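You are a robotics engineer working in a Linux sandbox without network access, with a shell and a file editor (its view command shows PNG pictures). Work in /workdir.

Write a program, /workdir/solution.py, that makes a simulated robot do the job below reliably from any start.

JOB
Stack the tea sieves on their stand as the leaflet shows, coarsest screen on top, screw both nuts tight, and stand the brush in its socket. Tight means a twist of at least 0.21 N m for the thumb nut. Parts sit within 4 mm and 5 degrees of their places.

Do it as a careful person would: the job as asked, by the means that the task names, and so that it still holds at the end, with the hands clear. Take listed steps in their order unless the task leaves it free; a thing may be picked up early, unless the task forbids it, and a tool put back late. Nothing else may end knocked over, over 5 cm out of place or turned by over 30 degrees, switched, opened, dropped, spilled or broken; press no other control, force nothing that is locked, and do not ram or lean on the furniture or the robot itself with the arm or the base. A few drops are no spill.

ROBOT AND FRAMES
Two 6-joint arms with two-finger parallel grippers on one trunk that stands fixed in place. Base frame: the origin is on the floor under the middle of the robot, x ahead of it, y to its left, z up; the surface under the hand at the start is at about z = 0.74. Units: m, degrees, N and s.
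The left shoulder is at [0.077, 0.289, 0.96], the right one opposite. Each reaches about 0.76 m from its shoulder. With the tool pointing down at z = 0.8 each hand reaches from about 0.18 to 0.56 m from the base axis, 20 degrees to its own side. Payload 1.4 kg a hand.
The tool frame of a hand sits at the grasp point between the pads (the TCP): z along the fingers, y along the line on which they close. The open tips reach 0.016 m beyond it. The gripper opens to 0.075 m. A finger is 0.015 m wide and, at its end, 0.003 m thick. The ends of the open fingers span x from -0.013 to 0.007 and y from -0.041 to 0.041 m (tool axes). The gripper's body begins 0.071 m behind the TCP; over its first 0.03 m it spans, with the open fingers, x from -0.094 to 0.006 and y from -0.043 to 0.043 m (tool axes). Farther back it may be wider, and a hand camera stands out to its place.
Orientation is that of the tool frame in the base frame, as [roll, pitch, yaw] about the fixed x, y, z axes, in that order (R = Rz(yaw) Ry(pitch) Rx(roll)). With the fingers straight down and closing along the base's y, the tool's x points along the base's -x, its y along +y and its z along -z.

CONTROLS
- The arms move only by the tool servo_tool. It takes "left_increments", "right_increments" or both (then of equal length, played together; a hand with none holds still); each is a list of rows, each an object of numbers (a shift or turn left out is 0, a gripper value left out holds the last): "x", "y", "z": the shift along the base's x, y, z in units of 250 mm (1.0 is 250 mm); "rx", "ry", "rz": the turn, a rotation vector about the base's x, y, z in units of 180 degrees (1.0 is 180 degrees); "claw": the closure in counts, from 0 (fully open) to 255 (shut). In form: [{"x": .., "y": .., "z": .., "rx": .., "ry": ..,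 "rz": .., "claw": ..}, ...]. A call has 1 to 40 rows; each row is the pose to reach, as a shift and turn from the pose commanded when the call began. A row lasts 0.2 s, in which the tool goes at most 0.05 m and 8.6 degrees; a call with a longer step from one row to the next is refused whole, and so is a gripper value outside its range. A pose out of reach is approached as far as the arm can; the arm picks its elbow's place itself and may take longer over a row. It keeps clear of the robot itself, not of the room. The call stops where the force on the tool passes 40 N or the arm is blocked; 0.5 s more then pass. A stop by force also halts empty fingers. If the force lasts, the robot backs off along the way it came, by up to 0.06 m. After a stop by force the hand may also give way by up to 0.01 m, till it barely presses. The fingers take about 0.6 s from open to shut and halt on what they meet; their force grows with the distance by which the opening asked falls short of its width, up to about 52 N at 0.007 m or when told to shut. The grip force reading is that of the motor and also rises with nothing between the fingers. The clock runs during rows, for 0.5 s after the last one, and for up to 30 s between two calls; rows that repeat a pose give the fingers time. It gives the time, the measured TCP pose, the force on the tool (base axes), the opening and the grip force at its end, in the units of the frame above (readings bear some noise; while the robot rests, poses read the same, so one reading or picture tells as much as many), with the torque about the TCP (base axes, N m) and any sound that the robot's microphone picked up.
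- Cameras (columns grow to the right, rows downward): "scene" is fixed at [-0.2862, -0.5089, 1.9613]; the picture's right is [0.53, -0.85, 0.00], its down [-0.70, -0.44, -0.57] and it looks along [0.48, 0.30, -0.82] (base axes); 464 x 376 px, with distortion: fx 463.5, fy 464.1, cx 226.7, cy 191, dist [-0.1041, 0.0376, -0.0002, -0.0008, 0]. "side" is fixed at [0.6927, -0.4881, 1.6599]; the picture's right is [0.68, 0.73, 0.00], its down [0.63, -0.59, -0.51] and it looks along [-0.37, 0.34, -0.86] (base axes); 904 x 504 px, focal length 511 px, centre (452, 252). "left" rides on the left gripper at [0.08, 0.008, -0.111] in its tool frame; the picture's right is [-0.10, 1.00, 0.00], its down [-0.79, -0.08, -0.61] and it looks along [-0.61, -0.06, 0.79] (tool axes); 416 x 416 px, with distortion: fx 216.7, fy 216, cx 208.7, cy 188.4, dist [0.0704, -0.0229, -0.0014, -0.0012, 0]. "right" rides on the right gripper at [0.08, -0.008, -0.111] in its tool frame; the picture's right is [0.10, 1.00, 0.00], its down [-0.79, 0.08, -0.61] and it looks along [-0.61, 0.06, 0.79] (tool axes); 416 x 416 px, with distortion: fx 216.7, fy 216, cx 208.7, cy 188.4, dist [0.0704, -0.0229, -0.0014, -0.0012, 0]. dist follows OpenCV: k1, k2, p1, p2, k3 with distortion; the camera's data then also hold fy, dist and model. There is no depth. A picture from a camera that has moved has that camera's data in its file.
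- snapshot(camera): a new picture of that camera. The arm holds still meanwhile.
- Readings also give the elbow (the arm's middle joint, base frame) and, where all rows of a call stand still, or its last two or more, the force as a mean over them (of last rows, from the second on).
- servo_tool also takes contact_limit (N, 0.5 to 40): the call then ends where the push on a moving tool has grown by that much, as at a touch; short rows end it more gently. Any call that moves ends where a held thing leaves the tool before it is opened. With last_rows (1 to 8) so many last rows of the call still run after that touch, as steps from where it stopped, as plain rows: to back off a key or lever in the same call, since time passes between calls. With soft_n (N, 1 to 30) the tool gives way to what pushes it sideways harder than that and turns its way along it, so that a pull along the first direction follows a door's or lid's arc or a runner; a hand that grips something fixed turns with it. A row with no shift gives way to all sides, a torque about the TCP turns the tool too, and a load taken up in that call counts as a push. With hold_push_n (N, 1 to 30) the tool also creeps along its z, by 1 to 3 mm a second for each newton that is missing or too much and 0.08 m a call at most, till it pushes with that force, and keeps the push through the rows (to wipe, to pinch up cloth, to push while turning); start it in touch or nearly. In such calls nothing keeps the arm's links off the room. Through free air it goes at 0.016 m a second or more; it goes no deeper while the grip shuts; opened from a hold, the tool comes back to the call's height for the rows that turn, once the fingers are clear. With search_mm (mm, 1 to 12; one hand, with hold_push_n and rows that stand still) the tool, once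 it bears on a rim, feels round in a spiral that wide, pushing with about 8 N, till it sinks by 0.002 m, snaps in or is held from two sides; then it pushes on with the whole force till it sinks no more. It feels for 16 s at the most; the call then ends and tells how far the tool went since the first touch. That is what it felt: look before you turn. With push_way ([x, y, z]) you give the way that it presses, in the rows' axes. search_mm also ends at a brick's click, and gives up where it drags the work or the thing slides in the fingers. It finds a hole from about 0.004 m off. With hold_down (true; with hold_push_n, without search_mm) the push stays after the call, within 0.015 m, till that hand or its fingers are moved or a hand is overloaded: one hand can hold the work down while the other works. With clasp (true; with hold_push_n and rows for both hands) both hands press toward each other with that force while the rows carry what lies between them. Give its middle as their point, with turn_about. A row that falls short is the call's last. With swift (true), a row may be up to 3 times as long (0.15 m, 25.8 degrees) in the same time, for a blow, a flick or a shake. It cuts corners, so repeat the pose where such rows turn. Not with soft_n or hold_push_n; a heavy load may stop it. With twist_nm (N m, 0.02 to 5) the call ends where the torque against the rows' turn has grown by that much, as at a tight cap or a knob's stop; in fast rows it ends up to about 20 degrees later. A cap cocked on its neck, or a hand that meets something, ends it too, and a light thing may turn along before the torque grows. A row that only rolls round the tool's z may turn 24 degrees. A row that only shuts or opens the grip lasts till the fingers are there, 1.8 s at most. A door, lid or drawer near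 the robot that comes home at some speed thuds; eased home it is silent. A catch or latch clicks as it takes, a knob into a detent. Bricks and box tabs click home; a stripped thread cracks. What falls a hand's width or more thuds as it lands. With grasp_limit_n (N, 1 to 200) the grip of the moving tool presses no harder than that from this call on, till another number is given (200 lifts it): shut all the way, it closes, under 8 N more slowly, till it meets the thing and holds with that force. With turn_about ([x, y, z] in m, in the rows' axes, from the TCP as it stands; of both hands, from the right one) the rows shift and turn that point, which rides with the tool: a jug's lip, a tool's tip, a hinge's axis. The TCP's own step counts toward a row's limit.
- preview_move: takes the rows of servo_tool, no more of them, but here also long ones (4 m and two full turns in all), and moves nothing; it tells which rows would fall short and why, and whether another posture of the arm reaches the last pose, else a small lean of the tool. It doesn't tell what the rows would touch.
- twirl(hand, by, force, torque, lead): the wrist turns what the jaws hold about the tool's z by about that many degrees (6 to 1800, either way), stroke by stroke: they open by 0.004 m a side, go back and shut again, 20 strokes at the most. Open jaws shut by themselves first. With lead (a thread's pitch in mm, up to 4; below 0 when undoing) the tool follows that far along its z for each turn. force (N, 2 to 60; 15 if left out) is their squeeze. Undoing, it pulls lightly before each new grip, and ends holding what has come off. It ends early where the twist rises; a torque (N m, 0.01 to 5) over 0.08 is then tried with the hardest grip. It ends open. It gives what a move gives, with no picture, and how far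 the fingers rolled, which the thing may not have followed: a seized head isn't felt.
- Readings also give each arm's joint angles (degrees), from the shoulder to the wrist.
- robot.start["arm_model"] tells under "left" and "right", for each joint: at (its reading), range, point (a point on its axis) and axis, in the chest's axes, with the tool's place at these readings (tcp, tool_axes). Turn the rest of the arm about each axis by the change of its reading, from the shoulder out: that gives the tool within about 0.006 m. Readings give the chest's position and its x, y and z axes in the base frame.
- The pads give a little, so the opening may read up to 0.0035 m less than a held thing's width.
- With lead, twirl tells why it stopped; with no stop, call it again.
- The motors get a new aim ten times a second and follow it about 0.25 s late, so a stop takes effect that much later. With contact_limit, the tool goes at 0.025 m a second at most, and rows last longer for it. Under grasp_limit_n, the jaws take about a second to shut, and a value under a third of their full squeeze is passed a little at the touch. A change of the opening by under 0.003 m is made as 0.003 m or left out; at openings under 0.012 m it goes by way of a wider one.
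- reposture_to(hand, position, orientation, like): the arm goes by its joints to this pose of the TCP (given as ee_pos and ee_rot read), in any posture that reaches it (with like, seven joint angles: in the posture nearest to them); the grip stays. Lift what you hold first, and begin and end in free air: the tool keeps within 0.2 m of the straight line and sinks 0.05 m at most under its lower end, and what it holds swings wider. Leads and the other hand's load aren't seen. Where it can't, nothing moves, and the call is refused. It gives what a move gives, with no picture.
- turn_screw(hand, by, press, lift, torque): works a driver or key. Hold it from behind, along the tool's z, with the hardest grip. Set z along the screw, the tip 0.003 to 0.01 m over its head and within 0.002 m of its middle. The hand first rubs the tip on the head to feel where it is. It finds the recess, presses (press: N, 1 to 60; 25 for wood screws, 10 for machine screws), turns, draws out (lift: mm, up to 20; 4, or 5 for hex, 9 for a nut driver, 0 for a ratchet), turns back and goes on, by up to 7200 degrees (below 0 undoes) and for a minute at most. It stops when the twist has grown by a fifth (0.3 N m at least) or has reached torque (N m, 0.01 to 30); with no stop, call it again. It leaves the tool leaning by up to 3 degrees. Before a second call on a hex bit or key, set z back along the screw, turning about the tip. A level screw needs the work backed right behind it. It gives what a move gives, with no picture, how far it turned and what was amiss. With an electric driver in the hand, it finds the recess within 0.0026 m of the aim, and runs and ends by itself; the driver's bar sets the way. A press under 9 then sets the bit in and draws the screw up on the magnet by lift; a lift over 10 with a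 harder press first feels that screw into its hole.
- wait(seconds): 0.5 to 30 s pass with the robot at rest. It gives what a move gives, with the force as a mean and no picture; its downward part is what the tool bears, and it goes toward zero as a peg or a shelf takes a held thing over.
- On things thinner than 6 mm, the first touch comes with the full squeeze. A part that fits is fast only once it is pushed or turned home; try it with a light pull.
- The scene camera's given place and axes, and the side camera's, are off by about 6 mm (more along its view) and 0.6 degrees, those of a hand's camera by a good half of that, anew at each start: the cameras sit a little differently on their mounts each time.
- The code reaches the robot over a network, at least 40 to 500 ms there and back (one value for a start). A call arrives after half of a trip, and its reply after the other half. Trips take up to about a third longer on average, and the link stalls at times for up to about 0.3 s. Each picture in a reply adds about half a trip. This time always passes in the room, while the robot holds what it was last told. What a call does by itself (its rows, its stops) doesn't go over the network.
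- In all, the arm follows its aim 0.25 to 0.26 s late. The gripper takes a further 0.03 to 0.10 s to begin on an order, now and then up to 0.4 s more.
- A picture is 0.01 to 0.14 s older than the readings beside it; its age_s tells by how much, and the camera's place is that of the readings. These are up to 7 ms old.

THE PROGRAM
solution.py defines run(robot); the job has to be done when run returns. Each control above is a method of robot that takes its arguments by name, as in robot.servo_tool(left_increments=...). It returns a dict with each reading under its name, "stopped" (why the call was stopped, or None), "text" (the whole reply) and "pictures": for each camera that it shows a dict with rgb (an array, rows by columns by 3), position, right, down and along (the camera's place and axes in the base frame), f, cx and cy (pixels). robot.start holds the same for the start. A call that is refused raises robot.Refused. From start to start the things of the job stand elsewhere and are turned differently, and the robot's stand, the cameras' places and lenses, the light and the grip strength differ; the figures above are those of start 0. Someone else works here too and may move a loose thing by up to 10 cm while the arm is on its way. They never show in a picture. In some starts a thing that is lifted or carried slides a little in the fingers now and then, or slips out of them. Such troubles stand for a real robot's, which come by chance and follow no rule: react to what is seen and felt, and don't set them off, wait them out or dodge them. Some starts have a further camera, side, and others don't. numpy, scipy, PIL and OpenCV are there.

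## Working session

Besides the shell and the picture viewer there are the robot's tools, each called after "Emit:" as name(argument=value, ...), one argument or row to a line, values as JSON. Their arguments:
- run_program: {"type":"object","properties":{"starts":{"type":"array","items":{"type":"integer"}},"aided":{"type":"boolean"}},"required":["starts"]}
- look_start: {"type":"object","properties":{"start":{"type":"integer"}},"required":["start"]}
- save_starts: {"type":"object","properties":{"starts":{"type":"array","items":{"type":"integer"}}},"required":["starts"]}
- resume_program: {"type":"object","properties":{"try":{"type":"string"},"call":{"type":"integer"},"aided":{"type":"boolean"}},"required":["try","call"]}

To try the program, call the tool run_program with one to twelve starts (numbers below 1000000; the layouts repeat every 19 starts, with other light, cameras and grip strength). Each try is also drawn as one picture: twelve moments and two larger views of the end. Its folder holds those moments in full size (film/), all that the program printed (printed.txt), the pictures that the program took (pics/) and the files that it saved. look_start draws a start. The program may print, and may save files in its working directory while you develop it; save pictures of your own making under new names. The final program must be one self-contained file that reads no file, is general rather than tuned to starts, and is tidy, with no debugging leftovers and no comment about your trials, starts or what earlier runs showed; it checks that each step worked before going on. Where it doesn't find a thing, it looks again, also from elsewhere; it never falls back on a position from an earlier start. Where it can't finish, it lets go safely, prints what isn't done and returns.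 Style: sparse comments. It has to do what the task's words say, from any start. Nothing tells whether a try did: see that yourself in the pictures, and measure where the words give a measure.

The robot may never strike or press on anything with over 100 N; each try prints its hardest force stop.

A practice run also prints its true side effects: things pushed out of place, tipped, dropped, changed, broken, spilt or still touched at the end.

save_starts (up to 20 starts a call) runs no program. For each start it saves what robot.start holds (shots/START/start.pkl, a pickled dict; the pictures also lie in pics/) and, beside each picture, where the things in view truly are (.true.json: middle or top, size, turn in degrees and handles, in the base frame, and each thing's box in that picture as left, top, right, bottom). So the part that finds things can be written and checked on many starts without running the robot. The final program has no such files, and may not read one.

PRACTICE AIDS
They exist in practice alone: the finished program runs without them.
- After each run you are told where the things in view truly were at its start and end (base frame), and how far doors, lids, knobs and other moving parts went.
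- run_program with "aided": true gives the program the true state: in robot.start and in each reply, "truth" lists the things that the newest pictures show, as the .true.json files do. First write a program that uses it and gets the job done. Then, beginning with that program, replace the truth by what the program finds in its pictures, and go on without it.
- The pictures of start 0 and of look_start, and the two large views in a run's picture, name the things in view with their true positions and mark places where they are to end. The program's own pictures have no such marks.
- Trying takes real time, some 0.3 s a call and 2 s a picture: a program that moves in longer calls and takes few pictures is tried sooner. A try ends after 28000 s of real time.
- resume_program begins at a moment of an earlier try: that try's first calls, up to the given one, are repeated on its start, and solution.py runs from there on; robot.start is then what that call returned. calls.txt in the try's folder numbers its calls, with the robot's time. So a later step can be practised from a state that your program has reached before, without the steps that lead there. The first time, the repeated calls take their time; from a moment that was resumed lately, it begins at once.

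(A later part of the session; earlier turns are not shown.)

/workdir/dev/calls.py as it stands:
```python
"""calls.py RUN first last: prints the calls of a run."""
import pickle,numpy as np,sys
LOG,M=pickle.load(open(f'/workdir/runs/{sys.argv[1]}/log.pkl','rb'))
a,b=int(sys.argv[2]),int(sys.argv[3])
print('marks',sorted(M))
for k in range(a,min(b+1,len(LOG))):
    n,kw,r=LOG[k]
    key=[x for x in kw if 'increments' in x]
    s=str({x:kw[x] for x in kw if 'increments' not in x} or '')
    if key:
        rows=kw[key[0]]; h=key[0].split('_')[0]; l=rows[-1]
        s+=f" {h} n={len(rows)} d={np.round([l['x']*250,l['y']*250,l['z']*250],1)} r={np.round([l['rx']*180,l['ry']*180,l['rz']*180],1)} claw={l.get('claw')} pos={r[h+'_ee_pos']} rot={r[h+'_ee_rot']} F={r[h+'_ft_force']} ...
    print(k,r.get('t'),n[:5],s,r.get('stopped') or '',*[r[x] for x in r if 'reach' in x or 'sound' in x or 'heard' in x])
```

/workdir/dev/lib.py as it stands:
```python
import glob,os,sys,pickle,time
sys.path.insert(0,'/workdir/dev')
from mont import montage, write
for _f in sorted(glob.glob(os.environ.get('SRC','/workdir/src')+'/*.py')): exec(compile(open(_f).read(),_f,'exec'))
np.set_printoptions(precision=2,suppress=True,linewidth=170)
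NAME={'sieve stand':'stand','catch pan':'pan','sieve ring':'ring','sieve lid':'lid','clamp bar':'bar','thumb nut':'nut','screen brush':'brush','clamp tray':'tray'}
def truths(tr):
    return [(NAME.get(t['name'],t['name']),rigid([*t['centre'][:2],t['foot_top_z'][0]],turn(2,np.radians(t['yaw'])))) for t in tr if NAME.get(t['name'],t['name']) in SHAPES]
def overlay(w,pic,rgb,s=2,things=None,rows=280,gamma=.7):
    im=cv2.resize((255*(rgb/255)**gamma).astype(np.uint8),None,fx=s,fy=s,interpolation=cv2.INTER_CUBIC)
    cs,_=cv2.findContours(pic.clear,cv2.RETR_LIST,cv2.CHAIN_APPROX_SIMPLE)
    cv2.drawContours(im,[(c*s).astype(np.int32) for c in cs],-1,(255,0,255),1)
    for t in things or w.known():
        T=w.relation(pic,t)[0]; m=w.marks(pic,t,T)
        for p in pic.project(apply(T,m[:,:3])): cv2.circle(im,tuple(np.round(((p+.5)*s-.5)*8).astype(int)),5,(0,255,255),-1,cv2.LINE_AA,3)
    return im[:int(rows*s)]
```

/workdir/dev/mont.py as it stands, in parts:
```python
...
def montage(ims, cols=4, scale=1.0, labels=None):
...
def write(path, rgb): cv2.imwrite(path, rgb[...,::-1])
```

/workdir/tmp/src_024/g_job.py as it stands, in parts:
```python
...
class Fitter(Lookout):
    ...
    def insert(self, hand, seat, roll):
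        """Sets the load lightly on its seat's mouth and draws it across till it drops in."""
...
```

Emit:
run_program(
  starts=[87,88,89,90,91,92,93,94,95,96,97,98],
)

```text
start 87: the program ran to its end; ended at 987 s after 498 calls; force stops 0; side effects: none; picture: runs/025_start87/film.png
truly, at the start (base frame, m): sieve stand middle [0.547, 0.115, 0.825], turned -92.0 degrees; catch pan middle [0.551, 0.441, 0.759], turned 90.0 degrees; sieve ring middle [0.419, 0.441, 0.765], turned 90.0 degrees; fine screen middle [0.42, -0.254, 0.756], turned 92.0 degrees; sieve ring middle [0.419, 0.309, 0.765], turned 90.0 degrees; medium screen middle [0.541, -0.124, 0.756], turned 112.0 degrees; sieve ring middle [0.551, 0.309, 0.765], turned 90.0 degrees; coarse screen middle [0.415, -0.129, 0.756], turned 132.0 degrees; sieve lid middle [0.544, -0.249, 0.761], turned 92.0 degrees; clamp bar middle [0.41, 0.09, 0.761], turned -90.0 degrees; screen brush middle [0.354, 0.005, 0.794], turned 90.0 degrees; thumb nut middle [0.355, 0.165, 0.752], turned 90.0 degrees; thumb nut middle [0.355, 0.095, 0.752], turned 90.0 degrees; clamp tray middle [0.385, 0.09, 0.752], turned -90.0 degrees; ring tray middle [0.485, 0.375, 0.746], turned -90.0 degrees; screen tray middle [0.48, -0.189, 0.746], turned -88.0 degrees
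truly, at the end (base frame, m): sieve stand middle [0.547, 0.115, 0.825], turned -92.0 degrees; catch pan middle [0.546, 0.115, 0.765], turned -21.0 degrees; sieve ring middle [0.545, 0.116, 0.827], turned 4.0 degrees; fine screen middle [0.546, 0.116, 0.795], turned 135.0 degrees; sieve ring middle [0.545, 0.115, 0.793], turned 23.0 degrees; medium screen middle [0.546, 0.116, 0.829], turned 131.0 degrees; sieve ring middle [0.544, 0.117, 0.861], turned 119.0 degrees; coarse screen middle [0.546, 0.117, 0.863], turned 157.0 degrees; sieve lid middle [0.545, 0.117, 0.891], turned 124.0 degrees; clamp bar middle [0.546, 0.116, 0.891], turned -92.0 degrees; screen brush middle [0.496, 0.039, 0.801], turned 60.0 degrees; thumb nut middle [0.55, 0.195, 0.904], turned 88.0 degrees; thumb nut middle [0.544, 0.035, 0.904], turned 53.0 degrees; ring tray middle [0.485, 0.375, 0.746], turned -90.0 degrees; screen tray middle [0.48, -0.189, 0.746], turned -88.0 degrees; clamp tray middle [0.384, 0.089, 0.752], turned -90.0 degrees
Done: the sieves are stacked, both nuts are tight and the brush stands in its socket.

start 88: the program ran to its end; ended at 1095 s after 569 calls; force stops 0; side effects: none; picture: runs/025_start88/film.png
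truly, at the start (base frame, m): sieve stand middle [0.458, 0.045, 0.825], turned -92.0 degrees; catch pan middle [0.456, 0.385, 0.759], turned 88.0 degrees; sieve ring middle [0.324, 0.391, 0.765], turned 88.0 degrees; fine screen middle [0.318, -0.322, 0.756], turned 90.0 degrees; sieve ring middle [0.319, 0.259, 0.765], turned 88.0 degrees; medium screen middle [0.443, -0.197, 0.756], turned 110.0 degrees; sieve ring middle [0.451, 0.253, 0.765], turned 88.0 degrees; coarse screen middle [0.318, -0.196, 0.756], turned 130.0 degrees; sieve lid middle [0.442, -0.322, 0.761], turned 90.0 degrees; clamp bar middle [0.31, 0.04, 0.761], turned -90.0 degrees; screen brush middle [0.254, -0.045, 0.794], turned 90.0 degrees; thumb nut middle [0.255, 0.115, 0.752], turned 90.0 degrees; thumb nut middle [0.255, 0.045, 0.752], turned 90.0 degrees; clamp tray middle [0.285, 0.04, 0.752], turned -90.0 degrees; ring tray middle [0.388, 0.322, 0.746], turned -92.0 degrees; screen tray middle [0.381, -0.259, 0.746], turned -90.0 degrees
truly, at the end (base frame, m): sieve stand middle [0.458, 0.045, 0.825], turned -92.0 degrees; catch pan middle [0.458, 0.044, 0.765], turned -8.0 degrees; sieve ring middle [0.458, 0.043, 0.861], turned 18.0 degrees; fine screen middle [0.459, 0.045, 0.795], turned 37.0 degrees; sieve ring middle [0.457, 0.044, 0.827], turned 60.0 degrees; medium screen middle [0.459, 0.044, 0.829], turned 107.0 degrees; sieve ring middle [0.458, 0.044, 0.793], turned 9.0 degrees; coarse screen middle [0.459, 0.044, 0.863], turned 144.0 degrees; sieve lid middle [0.458, 0.044, 0.891], turned 137.0 degrees; clamp bar middle [0.459, 0.044, 0.891], turned -92.0 degrees; screen brush middle [0.408, -0.031, 0.801], turned -2.0 degrees; thumb nut middle [0.455, -0.035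, 0.904], turned -29.0 degrees; thumb nut middle [0.461, 0.125, 0.904], turned -174.0 degrees; ring tray middle [0.388, 0.322, 0.746], turned -92.0 degrees; screen tray middle [0.381, -0.259, 0.746], turned -90.0 degrees; green t-shirt middle [0.567, 0.602, 0.777], its own corners (two of the hem, then the upper outer ends) [[0.557, 0.519, 0.742], [0.539, 0.609, 0.742], [0.668, 0.619, 0.741], [0.492, 0.545, 0.741]], the middle of its top edge [0.636, 0.69, 0.747], 17% lying open
Done: the sieves are stacked, both nuts are tight and the brush stands in its socket.

start 89: the program ran to its end; ended at 892 s after 460 calls; force stops 0; side effects: none; picture: runs/025_start89/film.png
truly, at the start (base frame, m): sieve stand middle [0.438, 0.019, 0.825], turned -85.0 degrees; catch pan middle [0.457, 0.377, 0.759], turned 88.0 degrees; sieve ring middle [0.325, 0.381, 0.765], turned 88.0 degrees; fine screen middle [0.328, -0.301, 0.756], turned 89.0 degrees; sieve ring middle [0.321, 0.249, 0.765], turned 88.0 degrees; medium screen middle [0.456, -0.178, 0.756], turned 109.0 degrees; sieve ring middle [0.453, 0.245, 0.765], turned 88.0 degrees; coarse screen middle [0.33, -0.175, 0.756], turned 129.0 degrees; sieve lid middle [0.453, -0.303, 0.761], turned 89.0 degrees; clamp bar middle [0.31, 0.04, 0.761], turned -90.0 degrees; screen brush middle [0.254, -0.045, 0.794], turned 90.0 degrees; thumb nut middle [0.255, 0.115, 0.752], turned 90.0 degrees; thumb nut middle [0.255, 0.045, 0.752], turned 90.0 degrees; screen tray middle [0.392, -0.239, 0.746], turned -91.0 degrees; clamp tray middle [0.285, 0.04, 0.752], turned -90.0 degrees; ring tray middle [0.389, 0.313, 0.746], turned -92.0 degrees
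truly, at the end (base frame, m): sieve stand middle [0.438, 0.019, 0.825], turned -85.0 degrees; catch pan middle [0.439, 0.019, 0.765], turned 0.0 degrees; sieve ring middle [0.44, 0.019, 0.827], turned 11.0 degrees; fine screen middle [0.439, 0.019, 0.795], turned 153.0 degrees; sieve ring middle [0.44, 0.019, 0.861], turned 95.0 degrees; medium screen middle [0.44, 0.019, 0.829], turned 113.0 degrees; sieve ring middle [0.439, 0.019, 0.793], turned 15.0 degrees; coarse screen middle [0.44, 0.019, 0.863], turned 143.0 degrees; sieve lid middle [0.44, 0.019, 0.891], turned 129.0 degrees; clamp bar middle [0.437, 0.019, 0.891], turned -85.0 degrees; screen brush middle [0.398, -0.063, 0.801], turned 6.0 degrees; thumb nut middle [0.445, -0.061, 0.904], turned -30.0 degrees; thumb nut middle [0.431, 0.098, 0.904], turned -163.0 degrees; ring tray middle [0.389, 0.313, 0.746], turned -92.0 degrees; screen tray middle [0.392, -0.239, 0.746], turned -91.0 degrees; green t-shirt middle [0.567, 0.603, 0.777], its own corners (two of the hem, then the upper outer ends) [[0.557, 0.519, 0.742], [0.539, 0.61, 0.742], [0.668, 0.619, 0.741], [0.492, 0.545, 0.741]], the middle of its top edge [0.636, 0.691, 0.747], 17% lying open
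Trying again, as the ring slipped out of the fingers
Done: the sieves are stacked, both nuts are tight and the brush stands in its socket.

start 90: the program ran to its end; ended at 904 s after 478 calls; force stops 0; side effects: none; picture: runs/025_start90/film.png
truly, at the start (base frame, m): sieve stand middle [0.442, 0.023, 0.825], turned -93.0 degrees; catch pan middle [0.451, 0.391, 0.759], turned 90.0 degrees; sieve ring middle [0.319, 0.391, 0.765], turned 90.0 degrees; fine screen middle [0.321, -0.33, 0.756], turned 92.0 degrees; sieve ring middle [0.319, 0.259, 0.765], turned 90.0 degrees; medium screen middle [0.443, -0.202, 0.756], turned 112.0 degrees; sieve ring middle [0.451, 0.259, 0.765], turned 90.0 degrees; coarse screen middle [0.318, -0.205, 0.756], turned 132.0 degrees; sieve lid middle [0.446, -0.326, 0.761], turned 92.0 degrees; clamp bar middle [0.306, 0.036, 0.761], turned -91.0 degrees; screen brush middle [0.248, -0.048, 0.794], turned 89.0 degrees; thumb nut middle [0.252, 0.112, 0.752], turned 89.0 degrees; thumb nut middle [0.251, 0.042, 0.752], turned 89.0 degrees; clamp tray middle [0.281, 0.036, 0.752], turned -91.0 degrees; screen tray middle [0.382, -0.266, 0.746], turned -88.0 degrees; ring tray middle [0.385, 0.325, 0.746], turned -90.0 degrees
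truly, at the end (base frame, m): sieve stand middle [0.442, 0.023, 0.825], turned -93.0 degrees; catch pan middle [0.442, 0.022, 0.765], turned -14.0 degrees; sieve ring middle [0.442, 0.02, 0.861], turned 25.0 degrees; fine screen middle [0.444, 0.021, 0.795], turned 48.0 degrees; sieve ring middle [0.442, 0.021, 0.793], turned 32.0 degrees; medium screen middle [0.444, 0.021, 0.829], turned 104.0 degrees; sieve ring middle [0.443, 0.02, 0.827], turned 11.0 degrees; coarse screen middle [0.444, 0.021, 0.863], turned 152.0 degrees; sieve lid middle [0.442, 0.02, 0.891], turned 136.0 degrees; clamp bar middle [0.443, 0.022, 0.891], turned -93.0 degrees; screen brush middle [0.39, -0.052, 0.801], turned 0.0 degrees; thumb nut middle [0.446, 0.103, 0.904], turned -177.0 degrees; thumb nut middle [0.437, -0.057, 0.904], turned -28.0 degrees; ring tray middle [0.385, 0.325, 0.746], turned -90.0 degrees; screen tray middle [0.382, -0.266, 0.746], turned -88.0 degrees; green t-shirt middle [0.567, 0.603, 0.777], its own corners (two of the hem, then the upper outer ends) [[0.557, 0.519, 0.742], [0.539, 0.61, 0.742], [0.668, 0.619, 0.741], [0.492, 0.545, 0.741]], the middle of its top edge [0.636, 0.691, 0.747], 17% lying open
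Done: the sieves are stacked, both nuts are tight and the brush stands in its socket.

start 91: the program ran to its end; ended at 1110 s after 474 calls; force stops 0; side effects: none; picture: runs/025_start91/film.png
truly, at the start (base frame, m): sieve stand middle [0.533, -0.012, 0.825], turned -88.0 degrees; catch pan middle [0.556, 0.351, 0.759], turned 94.0 degrees; sieve ring middle [0.424, 0.341, 0.765], turned 94.0 degrees; fine screen middle [0.429, -0.383, 0.756], turned 99.0 degrees; sieve ring middle [0.434, 0.209, 0.765], turned 94.0 degrees; medium screen middle [0.535, -0.24, 0.756], turned 119.0 degrees; sieve ring middle [0.566, 0.219, 0.765], turned 94.0 degrees; coarse screen middle [0.411, -0.259, 0.756], turned 139.0 degrees; sieve lid middle [0.552, -0.364, 0.761], turned 99.0 degrees; clamp bar middle [0.41, -0.01, 0.761], turned -90.0 degrees; screen brush middle [0.354, -0.095, 0.794], turned 90.0 degrees; thumb nut middle [0.355, 0.065, 0.752], turned 90.0 degrees; thumb nut middle [0.355, -0.005, 0.752], turned 90.0 degrees; clamp tray middle [0.385, -0.01, 0.752], turned -90.0 degrees; ring tray middle [0.495, 0.28, 0.746], turned -86.0 degrees; screen tray middle [0.482, -0.312, 0.746], turned -81.0 degrees
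truly, at the end (base frame, m): sieve stand middle [0.532, -0.012, 0.825], turned -88.0 degrees; catch pan middle [0.533, -0.013, 0.765], turned 15.0 degrees; sieve ring middle [0.534, -0.013, 0.861], turned 16.0 degrees; fine screen middle [0.534, -0.012, 0.795], turned 124.0 degrees; sieve ring middle [0.534, -0.013, 0.827], turned 30.0 degrees; medium screen middle [0.534, -0.012, 0.829], turned 142.0 degrees; sieve ring middle [0.534, -0.013, 0.793], turned 26.0 degrees; coarse screen middle [0.533, -0.012, 0.863], turned 155.0 degrees; sieve lid middle [0.534, -0.013, 0.891], turned 139.0 degrees; clamp bar middle [0.531, -0.011, 0.891], turned -88.0 degrees; screen brush middle [0.487, -0.092, 0.801], turned 21.0 degrees; thumb nut middle [0.53, 0.068, 0.904], turned 85.0 degrees; thumb nut middle [0.535, -0.092, 0.904], turned 55.0 degrees; screen tray middle [0.482, -0.312, 0.746], turned -81.0 degrees; ring tray middle [0.495, 0.28, 0.746], turned -86.0 degrees
Done: the sieves are stacked, both nuts are tight and the brush stands in its socket.

start 92: the program ran to its end; ended at 1234 s after 668 calls; force stops 0; side effects: none; picture: runs/025_start92/film.png
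truly, at the start (base frame, m): sieve stand middle [0.453, 0.101, 0.825], turned 3.0 degrees; catch pan middle [0.407, 0.395, 0.759], turned 88.0 degrees; sieve ring middle [0.276, 0.4, 0.765], turned 88.0 degrees; fine screen middle [0.282, -0.304, 0.756], turned 92.0 degrees; sieve ring middle [0.27, 0.268, 0.765], turned 88.0 degrees; medium screen middle [0.403, -0.174, 0.756], turned 112.0 degrees; sieve ring middle [0.402, 0.263, 0.765], turned 88.0 degrees; coarse screen middle [0.277, -0.179, 0.756], turned 132.0 degrees; sieve lid middle [0.407, -0.299, 0.761], turned 92.0 degrees; clamp bar middle [0.252, 0.033, 0.761], turned -88.0 degrees; screen brush middle [0.198, -0.053, 0.794], turned 92.0 degrees; thumb nut middle [0.195, 0.107, 0.752], turned 92.0 degrees; thumb nut middle [0.197, 0.037, 0.752], turned 92.0 degrees; clamp tray middle [0.227, 0.032, 0.752], turned -88.0 degrees; screen tray middle [0.342, -0.239, 0.746], turned -88.0 degrees; ring tray middle [0.339, 0.332, 0.746], turned -92.0 degrees
truly, at the end (base frame, m): sieve stand middle [0.453, 0.101, 0.825], turned 3.0 degrees; catch pan middle [0.454, 0.102, 0.765], turned 83.0 degrees; sieve ring middle [0.454, 0.101, 0.861], turned -6.0 degrees; fine screen middle [0.455, 0.101, 0.795], turned 83.0 degrees; sieve ring middle [0.454, 0.102, 0.827], turned 156.0 degrees; medium screen middle [0.453, 0.103, 0.829], turned 171.0 degrees; sieve ring middle [0.454, 0.102, 0.793], turned 102.0 degrees; coarse screen middle [0.455, 0.102, 0.863], turned -169.0 degrees; sieve lid middle [0.453, 0.101, 0.891], turned 136.0 degrees; clamp bar middle [0.453, 0.101, 0.891], turned 3.0 degrees; screen brush middle [0.533, 0.058, 0.801], turned 51.0 degrees; thumb nut middle [0.533, 0.106,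 0.904], turned -42.0 degrees; thumb nut middle [0.373, 0.096, 0.904], turned 144.0 degrees; ring tray middle [0.339, 0.332, 0.746], turned -92.0 degrees; screen tray middle [0.342, -0.239, 0.746], turned -88.0 degrees; green t-shirt middle [0.517, 0.602, 0.777], its own corners (two of the hem, then the upper outer ends) [[0.507, 0.519, 0.742], [0.489, 0.609, 0.742], [0.618, 0.619, 0.741], [0.442, 0.545, 0.741]], the middle of its top edge [0.586, 0.69, 0.747], 17% lying open
Done: the sieves are stacked, both nuts are tight and the brush stands in its socket.

start 93: the program ran to its end; ended at 1083 s after 486 calls; force stops 0; side effects: none; picture: runs/025_start93/film.png
truly, at the start (base frame, m): sieve stand middle [0.503, -0.043, 0.825], turned -89.0 degrees; catch pan middle [0.516, 0.292, 0.759], turned 86.0 degrees; sieve ring middle [0.384, 0.3, 0.765], turned 86.0 degrees; fine screen middle [0.376, -0.415, 0.756], turned 87.0 degrees; sieve ring middle [0.376, 0.168, 0.765], turned 86.0 degrees; medium screen middle [0.507, -0.296, 0.756], turned 107.0 degrees; sieve ring middle [0.508, 0.16, 0.765], turned 86.0 degrees; coarse screen middle [0.382, -0.29, 0.756], turned 127.0 degrees; sieve lid middle [0.501, -0.42, 0.761], turned 87.0 degrees; clamp bar middle [0.36, -0.06, 0.761], turned -90.0 degrees; screen brush middle [0.304, -0.145, 0.794], turned 90.0 degrees; thumb nut middle [0.305, 0.015, 0.752], turned 90.0 degrees; thumb nut middle [0.305, -0.055, 0.752], turned 90.0 degrees; clamp tray middle [0.335, -0.06, 0.752], turned -90.0 degrees; screen tray middle [0.441, -0.356, 0.746], turned -93.0 degrees; ring tray middle [0.446, 0.23, 0.746], turned -94.0 degrees
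truly, at the end (base frame, m): sieve stand middle [0.503, -0.043, 0.825], turned -89.0 degrees; catch pan middle [0.504, -0.043, 0.765], turned 12.0 degrees; sieve ring middle [0.504, -0.043, 0.861], turned 39.0 degrees; fine screen middle [0.506, -0.042, 0.795], turned 119.0 degrees; sieve ring middle [0.505, -0.043, 0.827], turned 105.0 degrees; medium screen middle [0.506, -0.042, 0.829], turned 128.0 degrees; sieve ring middle [0.505, -0.043, 0.793], turned 51.0 degrees; coarse screen middle [0.506, -0.043, 0.863], turned 158.0 degrees; sieve lid middle [0.505, -0.044, 0.891], turned 134.0 degrees; clamp bar middle [0.504, -0.044, 0.891], turned -89.0 degrees; screen brush middle [0.458, -0.121, 0.801], turned 4.0 degrees; thumb nut middle [0.502, 0.037, 0.904], turned 67.0 degrees; thumb nut middle [0.505, -0.123, 0.904], turned 56.0 degrees; screen tray middle [0.441, -0.356, 0.746], turned -93.0 degrees; ring tray middle [0.446, 0.23, 0.746], turned -94.0 degrees; green t-shirt middle [0.617, 0.502, 0.777], its own corners (two of the hem, then the upper outer ends) [[0.607, 0.419, 0.742], [0.589, 0.509, 0.742], [0.718, 0.519, 0.741], [0.542, 0.445, 0.741]], the middle of its top edge [0.686, 0.59, 0.747], 17% lying open
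Done: the sieves are stacked, both nuts are tight and the brush stands in its socket.

start 94: the program ran to its end; ended at 1105 s after 519 calls; force stops 0; side effects: none; picture: runs/025_start94/film.png
truly, at the start (base frame, m): sieve stand middle [0.547, 0.028, 0.825], turned -85.0 degrees; catch pan middle [0.551, 0.391, 0.759], turned 90.0 degrees; sieve ring middle [0.419, 0.391, 0.765], turned 90.0 degrees; fine screen middle [0.424, -0.31, 0.756], turned 92.0 degrees; sieve ring middle [0.419, 0.259, 0.765], turned 90.0 degrees; medium screen middle [0.545, -0.181, 0.756], turned 112.0 degrees; sieve ring middle [0.551, 0.259, 0.765], turned 90.0 degrees; coarse screen middle [0.419, -0.185, 0.756], turned 132.0 degrees; sieve lid middle [0.548, -0.305, 0.761], turned 92.0 degrees; clamp bar middle [0.41, 0.04, 0.761], turned -90.0 degrees; screen brush middle [0.354, -0.045, 0.794], turned 90.0 degrees; thumb nut middle [0.355, 0.115, 0.752], turned 90.0 degrees; thumb nut middle [0.355, 0.045, 0.752], turned 90.0 degrees; clamp tray middle [0.385, 0.04, 0.752], turned -90.0 degrees; ring tray middle [0.485, 0.325, 0.746], turned -90.0 degrees; screen tray middle [0.484, -0.246, 0.746], turned -88.0 degrees
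truly, at the end (base frame, m): sieve stand middle [0.547, 0.028, 0.825], turned -85.0 degrees; catch pan middle [0.546, 0.029, 0.765], turned 15.0 degrees; sieve ring middle [0.548, 0.028, 0.827], turned 17.0 degrees; fine screen middle [0.549, 0.029, 0.795], turned 121.0 degrees; sieve ring middle [0.549, 0.027, 0.861], turned 68.0 degrees; medium screen middle [0.549, 0.029, 0.829], turned 114.0 degrees; sieve ring middle [0.548, 0.028, 0.793], turned 37.0 degrees; coarse screen middle [0.548, 0.027, 0.863], turned 155.0 degrees; sieve lid middle [0.549, 0.028, 0.891], turned 130.0 degrees; clamp bar middle [0.546, 0.028, 0.891], turned -85.0 degrees; screen brush middle [0.506, -0.053, 0.801], turned 46.0 degrees; thumb nut middle [0.54, 0.108, 0.904], turned 87.0 degrees; thumb nut middle [0.553, -0.051, 0.904], turned 66.0 degrees; ring tray middle [0.485, 0.325, 0.746], turned -90.0 degrees; screen tray middle [0.484, -0.245, 0.746], turned -88.0 degrees
Trying again, as the fine screen is not where it was
Trying again, as the bar is out of reach
Done: the sieves are stacked, both nuts are tight and the brush stands in its socket.

start 95: the program ran to its end; ended at 940 s after 463 calls; force stops 0; side effects: none; picture: runs/025_start95/film.png
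truly, at the start (base frame, m): sieve stand middle [0.464, 0.011, 0.825], turned -92.0 degrees; catch pan middle [0.451, 0.341, 0.759], turned 90.0 degrees; sieve ring middle [0.319, 0.341, 0.765], turned 90.0 degrees; fine screen middle [0.33, -0.378, 0.756], turned 89.0 degrees; sieve ring middle [0.319, 0.209, 0.765], turned 90.0 degrees; medium screen middle [0.458, -0.255, 0.756], turned 109.0 degrees; sieve ring middle [0.451, 0.209, 0.765], turned 90.0 degrees; coarse screen middle [0.333, -0.252, 0.756], turned 129.0 degrees; sieve lid middle [0.454, -0.38, 0.761], turned 89.0 degrees; clamp bar middle [0.304, -0.043, 0.761], turned -92.0 degrees; screen brush middle [0.245, -0.126, 0.794], turned 88.0 degrees; thumb nut middle [0.252, 0.034, 0.752], turned 88.0 degrees; thumb nut middle [0.25, -0.036, 0.752], turned 88.0 degrees; clamp tray middle [0.279, -0.042, 0.752], turned -92.0 degrees; ring tray middle [0.385, 0.275, 0.746], turned -90.0 degrees; screen tray middle [0.394, -0.317, 0.746], turned -91.0 degrees
truly, at the end (base frame, m): sieve stand middle [0.464, 0.012, 0.825], turned -92.0 degrees; catch pan middle [0.464, 0.011, 0.765], turned 11.0 degrees; sieve ring middle [0.464, 0.011, 0.827], turned -16.0 degrees; fine screen middle [0.466, 0.012, 0.795], turned 76.0 degrees; sieve ring middle [0.465, 0.011, 0.861], turned 68.0 degrees; medium screen middle [0.465, 0.011, 0.829], turned 116.0 degrees; sieve ring middle [0.464, 0.011, 0.793], turned 63.0 degrees; coarse screen middle [0.467, 0.011, 0.863], turned 116.0 degrees; sieve lid middle [0.465, 0.011, 0.891], turned 133.0 degrees; clamp bar middle [0.464, 0.012, 0.891], turned -91.0 degrees; screen brush middle [0.414, -0.065, 0.801], turned 159.0 degrees; thumb nut middle [0.466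, 0.092, 0.904], turned -175.0 degrees; thumb nut middle [0.461, -0.068, 0.904], turned -33.0 degrees; screen tray middle [0.394, -0.317, 0.746], turned -91.0 degrees; ring tray middle [0.385, 0.275, 0.746], turned -90.0 degrees; green t-shirt middle [0.567, 0.552, 0.777], its own corners (two of the hem, then the upper outer ends) [[0.557, 0.469, 0.742], [0.539, 0.559, 0.742], [0.668, 0.569, 0.741], [0.492, 0.495, 0.741]], the middle of its top edge [0.636, 0.64, 0.747], 17% lying open
Done: the sieves are stacked, both nuts are tight and the brush stands in its socket.

start 96: the program ran to its end; ended at 1052 s after 484 calls; force stops 0; side effects: none; picture: runs/025_start96/film.png
truly, at the start (base frame, m): sieve stand middle [0.442, 0.083, 0.825], turned -93.0 degrees; catch pan middle [0.464, 0.429, 0.759], turned 86.0 degrees; sieve ring middle [0.333, 0.439, 0.765], turned 86.0 degrees; fine screen middle [0.318, -0.268, 0.756], turned 22.0 degrees; sieve ring middle [0.323, 0.307, 0.765], turned 86.0 degrees; medium screen middle [0.448, -0.127, 0.756], turned 110.0 degrees; sieve ring middle [0.454, 0.297, 0.765], turned 86.0 degrees; coarse screen middle [0.322, -0.127, 0.756], turned 130.0 degrees; sieve lid middle [0.447, -0.252, 0.761], turned 90.0 degrees; clamp bar middle [0.31, 0.09, 0.761], turned -90.0 degrees; screen brush middle [0.254, 0.005, 0.794], turned 90.0 degrees; thumb nut middle [0.255, 0.165, 0.752], turned 90.0 degrees; thumb nut middle [0.255, 0.095, 0.752], turned 90.0 degrees; clamp tray middle [0.285, 0.09, 0.752], turned -90.0 degrees; screen tray middle [0.385, -0.19, 0.746], turned -90.0 degrees; ring tray middle [0.393, 0.368, 0.746], turned -94.0 degrees
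truly, at the end (base frame, m): sieve stand middle [0.442, 0.083, 0.825], turned -93.0 degrees; catch pan middle [0.442, 0.084, 0.765], turned -21.0 degrees; sieve ring middle [0.442, 0.084, 0.861], turned 25.0 degrees; fine screen middle [0.443, 0.083, 0.795], turned -39.0 degrees; sieve ring middle [0.442, 0.084, 0.793], turned 31.0 degrees; medium screen middle [0.443, 0.084, 0.829], turned 138.0 degrees; sieve ring middle [0.442, 0.084, 0.827], turned -1.0 degrees; coarse screen middle [0.442, 0.084, 0.863], turned 132.0 degrees; sieve lid middle [0.442, 0.083, 0.891], turned 125.0 degrees; clamp bar middle [0.442, 0.084, 0.891], turned -93.0 degrees; screen brush middle [0.391, 0.007, 0.801], turned -4.0 degrees; thumb nut middle [0.438, 0.003, 0.904], turned -23.0 degrees; thumb nut middle [0.445, 0.163, 0.904], turned -172.0 degrees; ring tray middle [0.393, 0.368, 0.746], turned -94.0 degrees; screen tray middle [0.385, -0.19, 0.746], turned -90.0 degrees; green t-shirt middle [0.567, 0.653, 0.777], its own corners (two of the hem, then the upper outer ends) [[0.557, 0.569, 0.742], [0.539, 0.66, 0.742], [0.668, 0.669, 0.741], [0.492, 0.595, 0.741]], the middle of its top edge [0.636, 0.741, 0.747], 17% lying open
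Done: the sieves are stacked, both nuts are tight and the brush stands in its socket.

start 97: the program ran to its end; ended at 1111 s after 562 calls; force stops 0; side effects: none; picture: runs/025_start97/film.png
truly, at the start (base frame, m): sieve stand middle [0.556, 0.157, 0.825], turned -83.0 degrees; catch pan middle [0.55, 0.484, 0.759], turned 90.0 degrees; sieve ring middle [0.418, 0.485, 0.765], turned 90.0 degrees; fine screen middle [0.418, -0.195, 0.756], turned 87.0 degrees; sieve ring middle [0.418, 0.353, 0.765], turned 90.0 degrees; medium screen middle [0.55, -0.077, 0.756], turned 107.0 degrees; sieve ring middle [0.55, 0.352, 0.765], turned 90.0 degrees; coarse screen middle [0.425, -0.07, 0.756], turned 127.0 degrees; sieve lid middle [0.542, -0.201, 0.761], turned 87.0 degrees; clamp bar middle [0.41, 0.14, 0.761], turned -90.0 degrees; screen brush middle [0.354, 0.055, 0.794], turned 90.0 degrees; thumb nut middle [0.355, 0.215, 0.752], turned 90.0 degrees; thumb nut middle [0.355, 0.145, 0.752], turned 90.0 degrees; clamp tray middle [0.385, 0.14, 0.752], turned -90.0 degrees; ring tray middle [0.484, 0.419, 0.746], turned -90.0 degrees; screen tray middle [0.484, -0.136, 0.746], turned -93.0 degrees
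truly, at the end (base frame, m): sieve stand middle [0.556, 0.157, 0.825], turned -83.0 degrees; catch pan middle [0.555, 0.157, 0.765], turned -16.0 degrees; sieve ring middle [0.554, 0.157, 0.827], turned 4.0 degrees; fine screen middle [0.555, 0.156, 0.795], turned 133.0 degrees; sieve ring middle [0.554, 0.157, 0.793], turned -7.0 degrees; medium screen middle [0.554, 0.157, 0.829], turned 141.0 degrees; sieve ring middle [0.553, 0.157, 0.861], turned 83.0 degrees; coarse screen middle [0.554, 0.157, 0.863], turned 143.0 degrees; sieve lid middle [0.553, 0.157, 0.891], turned 124.0 degrees; clamp bar middle [0.556, 0.157, 0.891], turned -84.0 degrees; screen brush middle [0.519, 0.074, 0.801], turned 69.0 degrees; thumb nut middle [0.546, 0.236, 0.904], turned 85.0 degrees; thumb nut middle [0.565, 0.077, 0.904], turned 26.0 degrees; ring tray middle [0.484, 0.417, 0.746], turned -90.0 degrees; clamp tray middle [0.384, 0.138, 0.752], turned -90.0 degrees; screen tray middle [0.484, -0.136, 0.746], turned -93.0 degrees
Trying again, as the medium screen is not where it was
Trying again, as the ring slipped out of the fingers
Done: the sieves are stacked, both nuts are tight and the brush stands in its socket.

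start 98: the program ran to its end; ended at 1004 s after 506 calls; force stops 0; side effects: none; picture: runs/025_start98/film.png
truly, at the start (base frame, m): sieve stand middle [0.512, 0.105, 0.825], turned 91.0 degrees; catch pan middle [0.502, 0.432, 0.759], turned 86.0 degrees; sieve ring middle [0.37, 0.441, 0.765], turned 86.0 degrees; fine screen middle [0.367, -0.278, 0.756], turned 88.0 degrees; sieve ring middle [0.362, 0.309, 0.765], turned 86.0 degrees; medium screen middle [0.496, -0.156, 0.756], turned 108.0 degrees; sieve ring middle [0.494, 0.301, 0.765], turned 86.0 degrees; coarse screen middle [0.371, -0.153, 0.756], turned 128.0 degrees; sieve lid middle [0.492, -0.281, 0.761], turned 88.0 degrees; clamp bar middle [0.354, 0.077, 0.761], turned -91.0 degrees; screen brush middle [0.296, -0.007, 0.794], turned 89.0 degrees; thumb nut middle [0.3, 0.153, 0.752], turned 89.0 degrees; thumb nut middle [0.299, 0.083, 0.752], turned 89.0 degrees; ring tray middle [0.432, 0.371, 0.746], turned -94.0 degrees; clamp tray middle [0.329, 0.078, 0.752], turned -91.0 degrees; screen tray middle [0.432, -0.217, 0.746], turned -92.0 degrees
truly, at the end (base frame, m): sieve stand middle [0.512, 0.105, 0.825], turned 91.0 degrees; catch pan middle [0.513, 0.105, 0.765], turned -13.0 degrees; sieve ring middle [0.513, 0.106, 0.861], turned 36.0 degrees; fine screen middle [0.513, 0.106, 0.795], turned 159.0 degrees; sieve ring middle [0.513, 0.106, 0.827], turned 14.0 degrees; medium screen middle [0.513, 0.105, 0.829], turned 113.0 degrees; sieve ring middle [0.513, 0.106, 0.793], turned 5.0 degrees; coarse screen middle [0.513, 0.105, 0.863], turned 149.0 degrees; sieve lid middle [0.513, 0.106, 0.891], turned 126.0 degrees; clamp bar middle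 [0.512, 0.106, 0.891], turned -90.0 degrees; screen brush middle [0.558, 0.184, 0.801], turned 100.0 degrees; thumb nut middle [0.513, 0.025, 0.904], turned -27.0 degrees; thumb nut middle [0.511, 0.185, 0.904], turned 103.0 degrees; ring tray middle [0.432, 0.371, 0.746], turned -94.0 degrees; screen tray middle [0.432, -0.217, 0.746], turned -92.0 degrees; clamp tray middle [0.329, 0.078, 0.752], turned -91.0 degrees
Trying again, as the ring slipped out of the fingers
Trying again, as the brush doesn't sit right
Stopped, as the brush can't be found. Not done: place the brush.
```

```bash
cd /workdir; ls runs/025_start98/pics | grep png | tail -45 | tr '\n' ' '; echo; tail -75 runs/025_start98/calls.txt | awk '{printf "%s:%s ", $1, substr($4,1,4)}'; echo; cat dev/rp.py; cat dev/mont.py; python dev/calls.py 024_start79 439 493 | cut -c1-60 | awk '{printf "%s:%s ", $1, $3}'
```

```text
333_left.png 342_left.png 350_left.png 360_left.png 364_right.png 366_right.png 371_right.png 375_right.png 377_right.png 379_right.png 381_right.png 387_right.png 390_left.png 394_left.png 405_left.png 415_left.png 425_left.png 435_left.png 443_left.png 455_left.png 462_left.png 469_left.png 471_left.png 475_left.png 485_left.png 496_left.png 499_left.png 501_left.png 507_left.png 510_left.png 512_left.png 524_left.png 528_left.png 530_left.png 532_left.png 536_right.png 539_left.png 541_left.png 543_left.png 547_right.png 549_right.png 551_right.png 553_right.png 555_right.png 558_left.png 
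432:serv 433:serv 434:serv 435:snap 436:serv 437:serv 438:serv 439:serv 440:serv 441:serv 442:serv 443:serv 444:serv 445:snap 446:serv 447:serv 448:snap 449:serv 450:snap 451:serv 452:serv 453:serv 454:serv 455:serv 456:snap 457:serv 458:serv 459:snap 460:serv 461:snap 462:serv 463:serv 464:serv 465:serv 466:serv 467:serv 468:serv 469:serv 470:serv 471:serv 472:snap 473:serv 474:serv 475:serv 476:snap 477:serv 478:snap 479:serv 480:snap 481:serv 482:serv 483:serv 484:snap 485:serv 486:serv 487:snap 488:serv 489:snap 490:serv 491:snap 492:serv 493:serv 494:snap 495:serv 496:snap 497:serv 498:snap 499:serv 500:snap 501:serv 502:snap 503:serv 504:serv 505:snap 506:serv 
"""Replays a run with its own solution.py: rp.py RUN [first call] [last call] [scale] -> tmp/a.png; env CODE=file replays other code."""
import sys,os,pickle,io,contextlib
sys.path.insert(0,'/workdir/dev')
from mont import montage, write
RUN=sys.argv[1]; arg=lambda k,d: float(sys.argv[k]) if len(sys.argv)>k else d
FIRST,LAST,SCALE=int(arg(2,0)),int(arg(3,1e6)),arg(4,1.3)
_src=open(os.environ.get('CODE',f'/workdir/runs/{RUN}/solution.py')).read()
exec(compile(_src,'solution.py','exec'))
np.set_printoptions(precision=2,suppress=True,linewidth=170)
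_lib=open('/workdir/dev/lib.py').read(); exec(_lib[_lib.index('NAME='):])
LOG,MARKS=pickle.load(open(f'/workdir/runs/{RUN}/log.pkl','rb'))
class End(BaseException): pass
class Replay:
    Refused=type('Refused',(Exception,),{})
    def __init__(s): s.start=LOG[0][2]; s.log=[LOG[0]]; s.marks={}
    def __getattr__(s,name):
        def call(**kw):
            k=len(s.log)
            if k>=len(LOG) or k>LAST: raise End()
            if LOG[k][0]!=name: print('DIVERGED at',k,name,LOG[k][0]); raise End()
            s.log.append(LOG[k]); return LOG[k][2]
        return call
R=Replay(); IMS=[]; LB=[]; SNAPS=[]
_track=World.track
def track(w,pic,*a,**k):
    r=_track(w,pic,*a,**k); k=len(R.log)-1; globals()['W']=w
    if k>=FIRST and LOG[k][0]=='snapshot':
        shot=LOG[k][2]['pictures'][LOG[k][1]['camera']]
        IMS.append(overlay(w,pic,shot['rgb'],SCALE,rows=262) if not os.environ.get('RAW') else cv2.resize((255*(shot['rgb'][:262]/255)**.7).astype(np.uint8),None,fx=SCALE,fy=SCALE,interpolation=cv2.INTER_CUBIC)); LB.append(k)
        if 'HOOK' in globals(): HOOK(w,pic,k)
        if os.environ.get('V'): print(' @',k,' '.join(f'{t.name}:{t.match.quality:.2f}/{t.match.likeness:.2f}/{t.match.surprise:.0f}/{t.match.count}{"" if t.seen else "!"}' for t in w.things if t.match and t.match.count))
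    return r
World.track=track
if os.environ.get('HOOK'): exec(open(os.environ['HOOK']).read())
try:
    with contextlib.redirect_stdout(io.StringIO() if os.environ.get('Q') else sys.stdout): main(R)
except End: pass
except Trouble as e: print('Trouble',e)
if 'DONE' in globals(): DONE()
if IMS and not os.environ.get('NOPIC'): write('/workdir/tmp/a.png',montage(IMS[-int(os.environ.get('N',12)):],int(1700//(416*SCALE)),1,LB[-int(os.environ.get('N',12)):]))
import sys, pickle, numpy as np, cv2
def montage(ims, cols=4, scale=1.0, labels=None):
    ims=[cv2.resize(i,None,fx=scale,fy=scale,interpolation=cv2.INTER_CUBIC) if scale!=1 else i.copy() for i in ims]
    h=max(i.shape[0] for i in ims); w=max(i.shape[1] for i in ims)
    rows=(len(ims)+cols-1)//cols
    W=np.zeros((rows*h,cols*w,3),np.uint8)
    for k,i in enumerate(ims):
        i=np.ascontiguousarray(i)
        if labels is not None: cv2.putText(i,str(labels[k]),(4,i.shape[0]-8),cv2.FONT_HERSHEY_SIMPLEX,0.5,(255,255,0),1)
        W[k//cols*h:k//cols*h+i.shape[0],k%cols*w:k%cols*w+i.shape[1]]=i
    return W
def write(path, rgb): cv2.imwrite(path, rgb[...,::-1])
marks:33, 439:snaps 440:servo 441:servo 442:snaps 443:servo 444:snaps 445:servo 446:servo 447:servo 448:snaps 449:servo 450:servo 451:snaps 452:servo 453:snaps 454:servo 455:servo 456:servo 457:servo 458:servo 459:servo 460:snaps 461:servo 462:servo 463:servo 464:snaps 465:servo 466:snaps 467:servo 468:snaps 469:servo 470:servo 471:servo 472:snaps 473:servo 474:servo 475:snaps 476:servo 477:snaps 478:servo 479:snaps 480:servo 481:servo 482:snaps 483:servo 484:snaps 485:servo 486:snaps 487:servo 488:snaps 489:servo 490:snaps 491:servo 492:servo 493:snaps 
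```

```bash
cd /workdir && ls runs/025_start98/pics | grep -c png; grep -c snap runs/025_start98/calls.txt; python - <<'EOF'
import sys,glob,cv2,os
sys.path.insert(0,'dev')
from mont import *
fs=sorted(glob.glob('runs/025_start98/pics/*.png'))[-20:]
ims=[(255*(cv2.imread(f)[:300,:,::-1]/255)**.7).astype(np.uint8) for f in fs]
write('tmp/a.png',montage(ims,4,1.0,[os.path.basename(f)[:-4] for f in fs]))
EOF
```

```text
127
123
```

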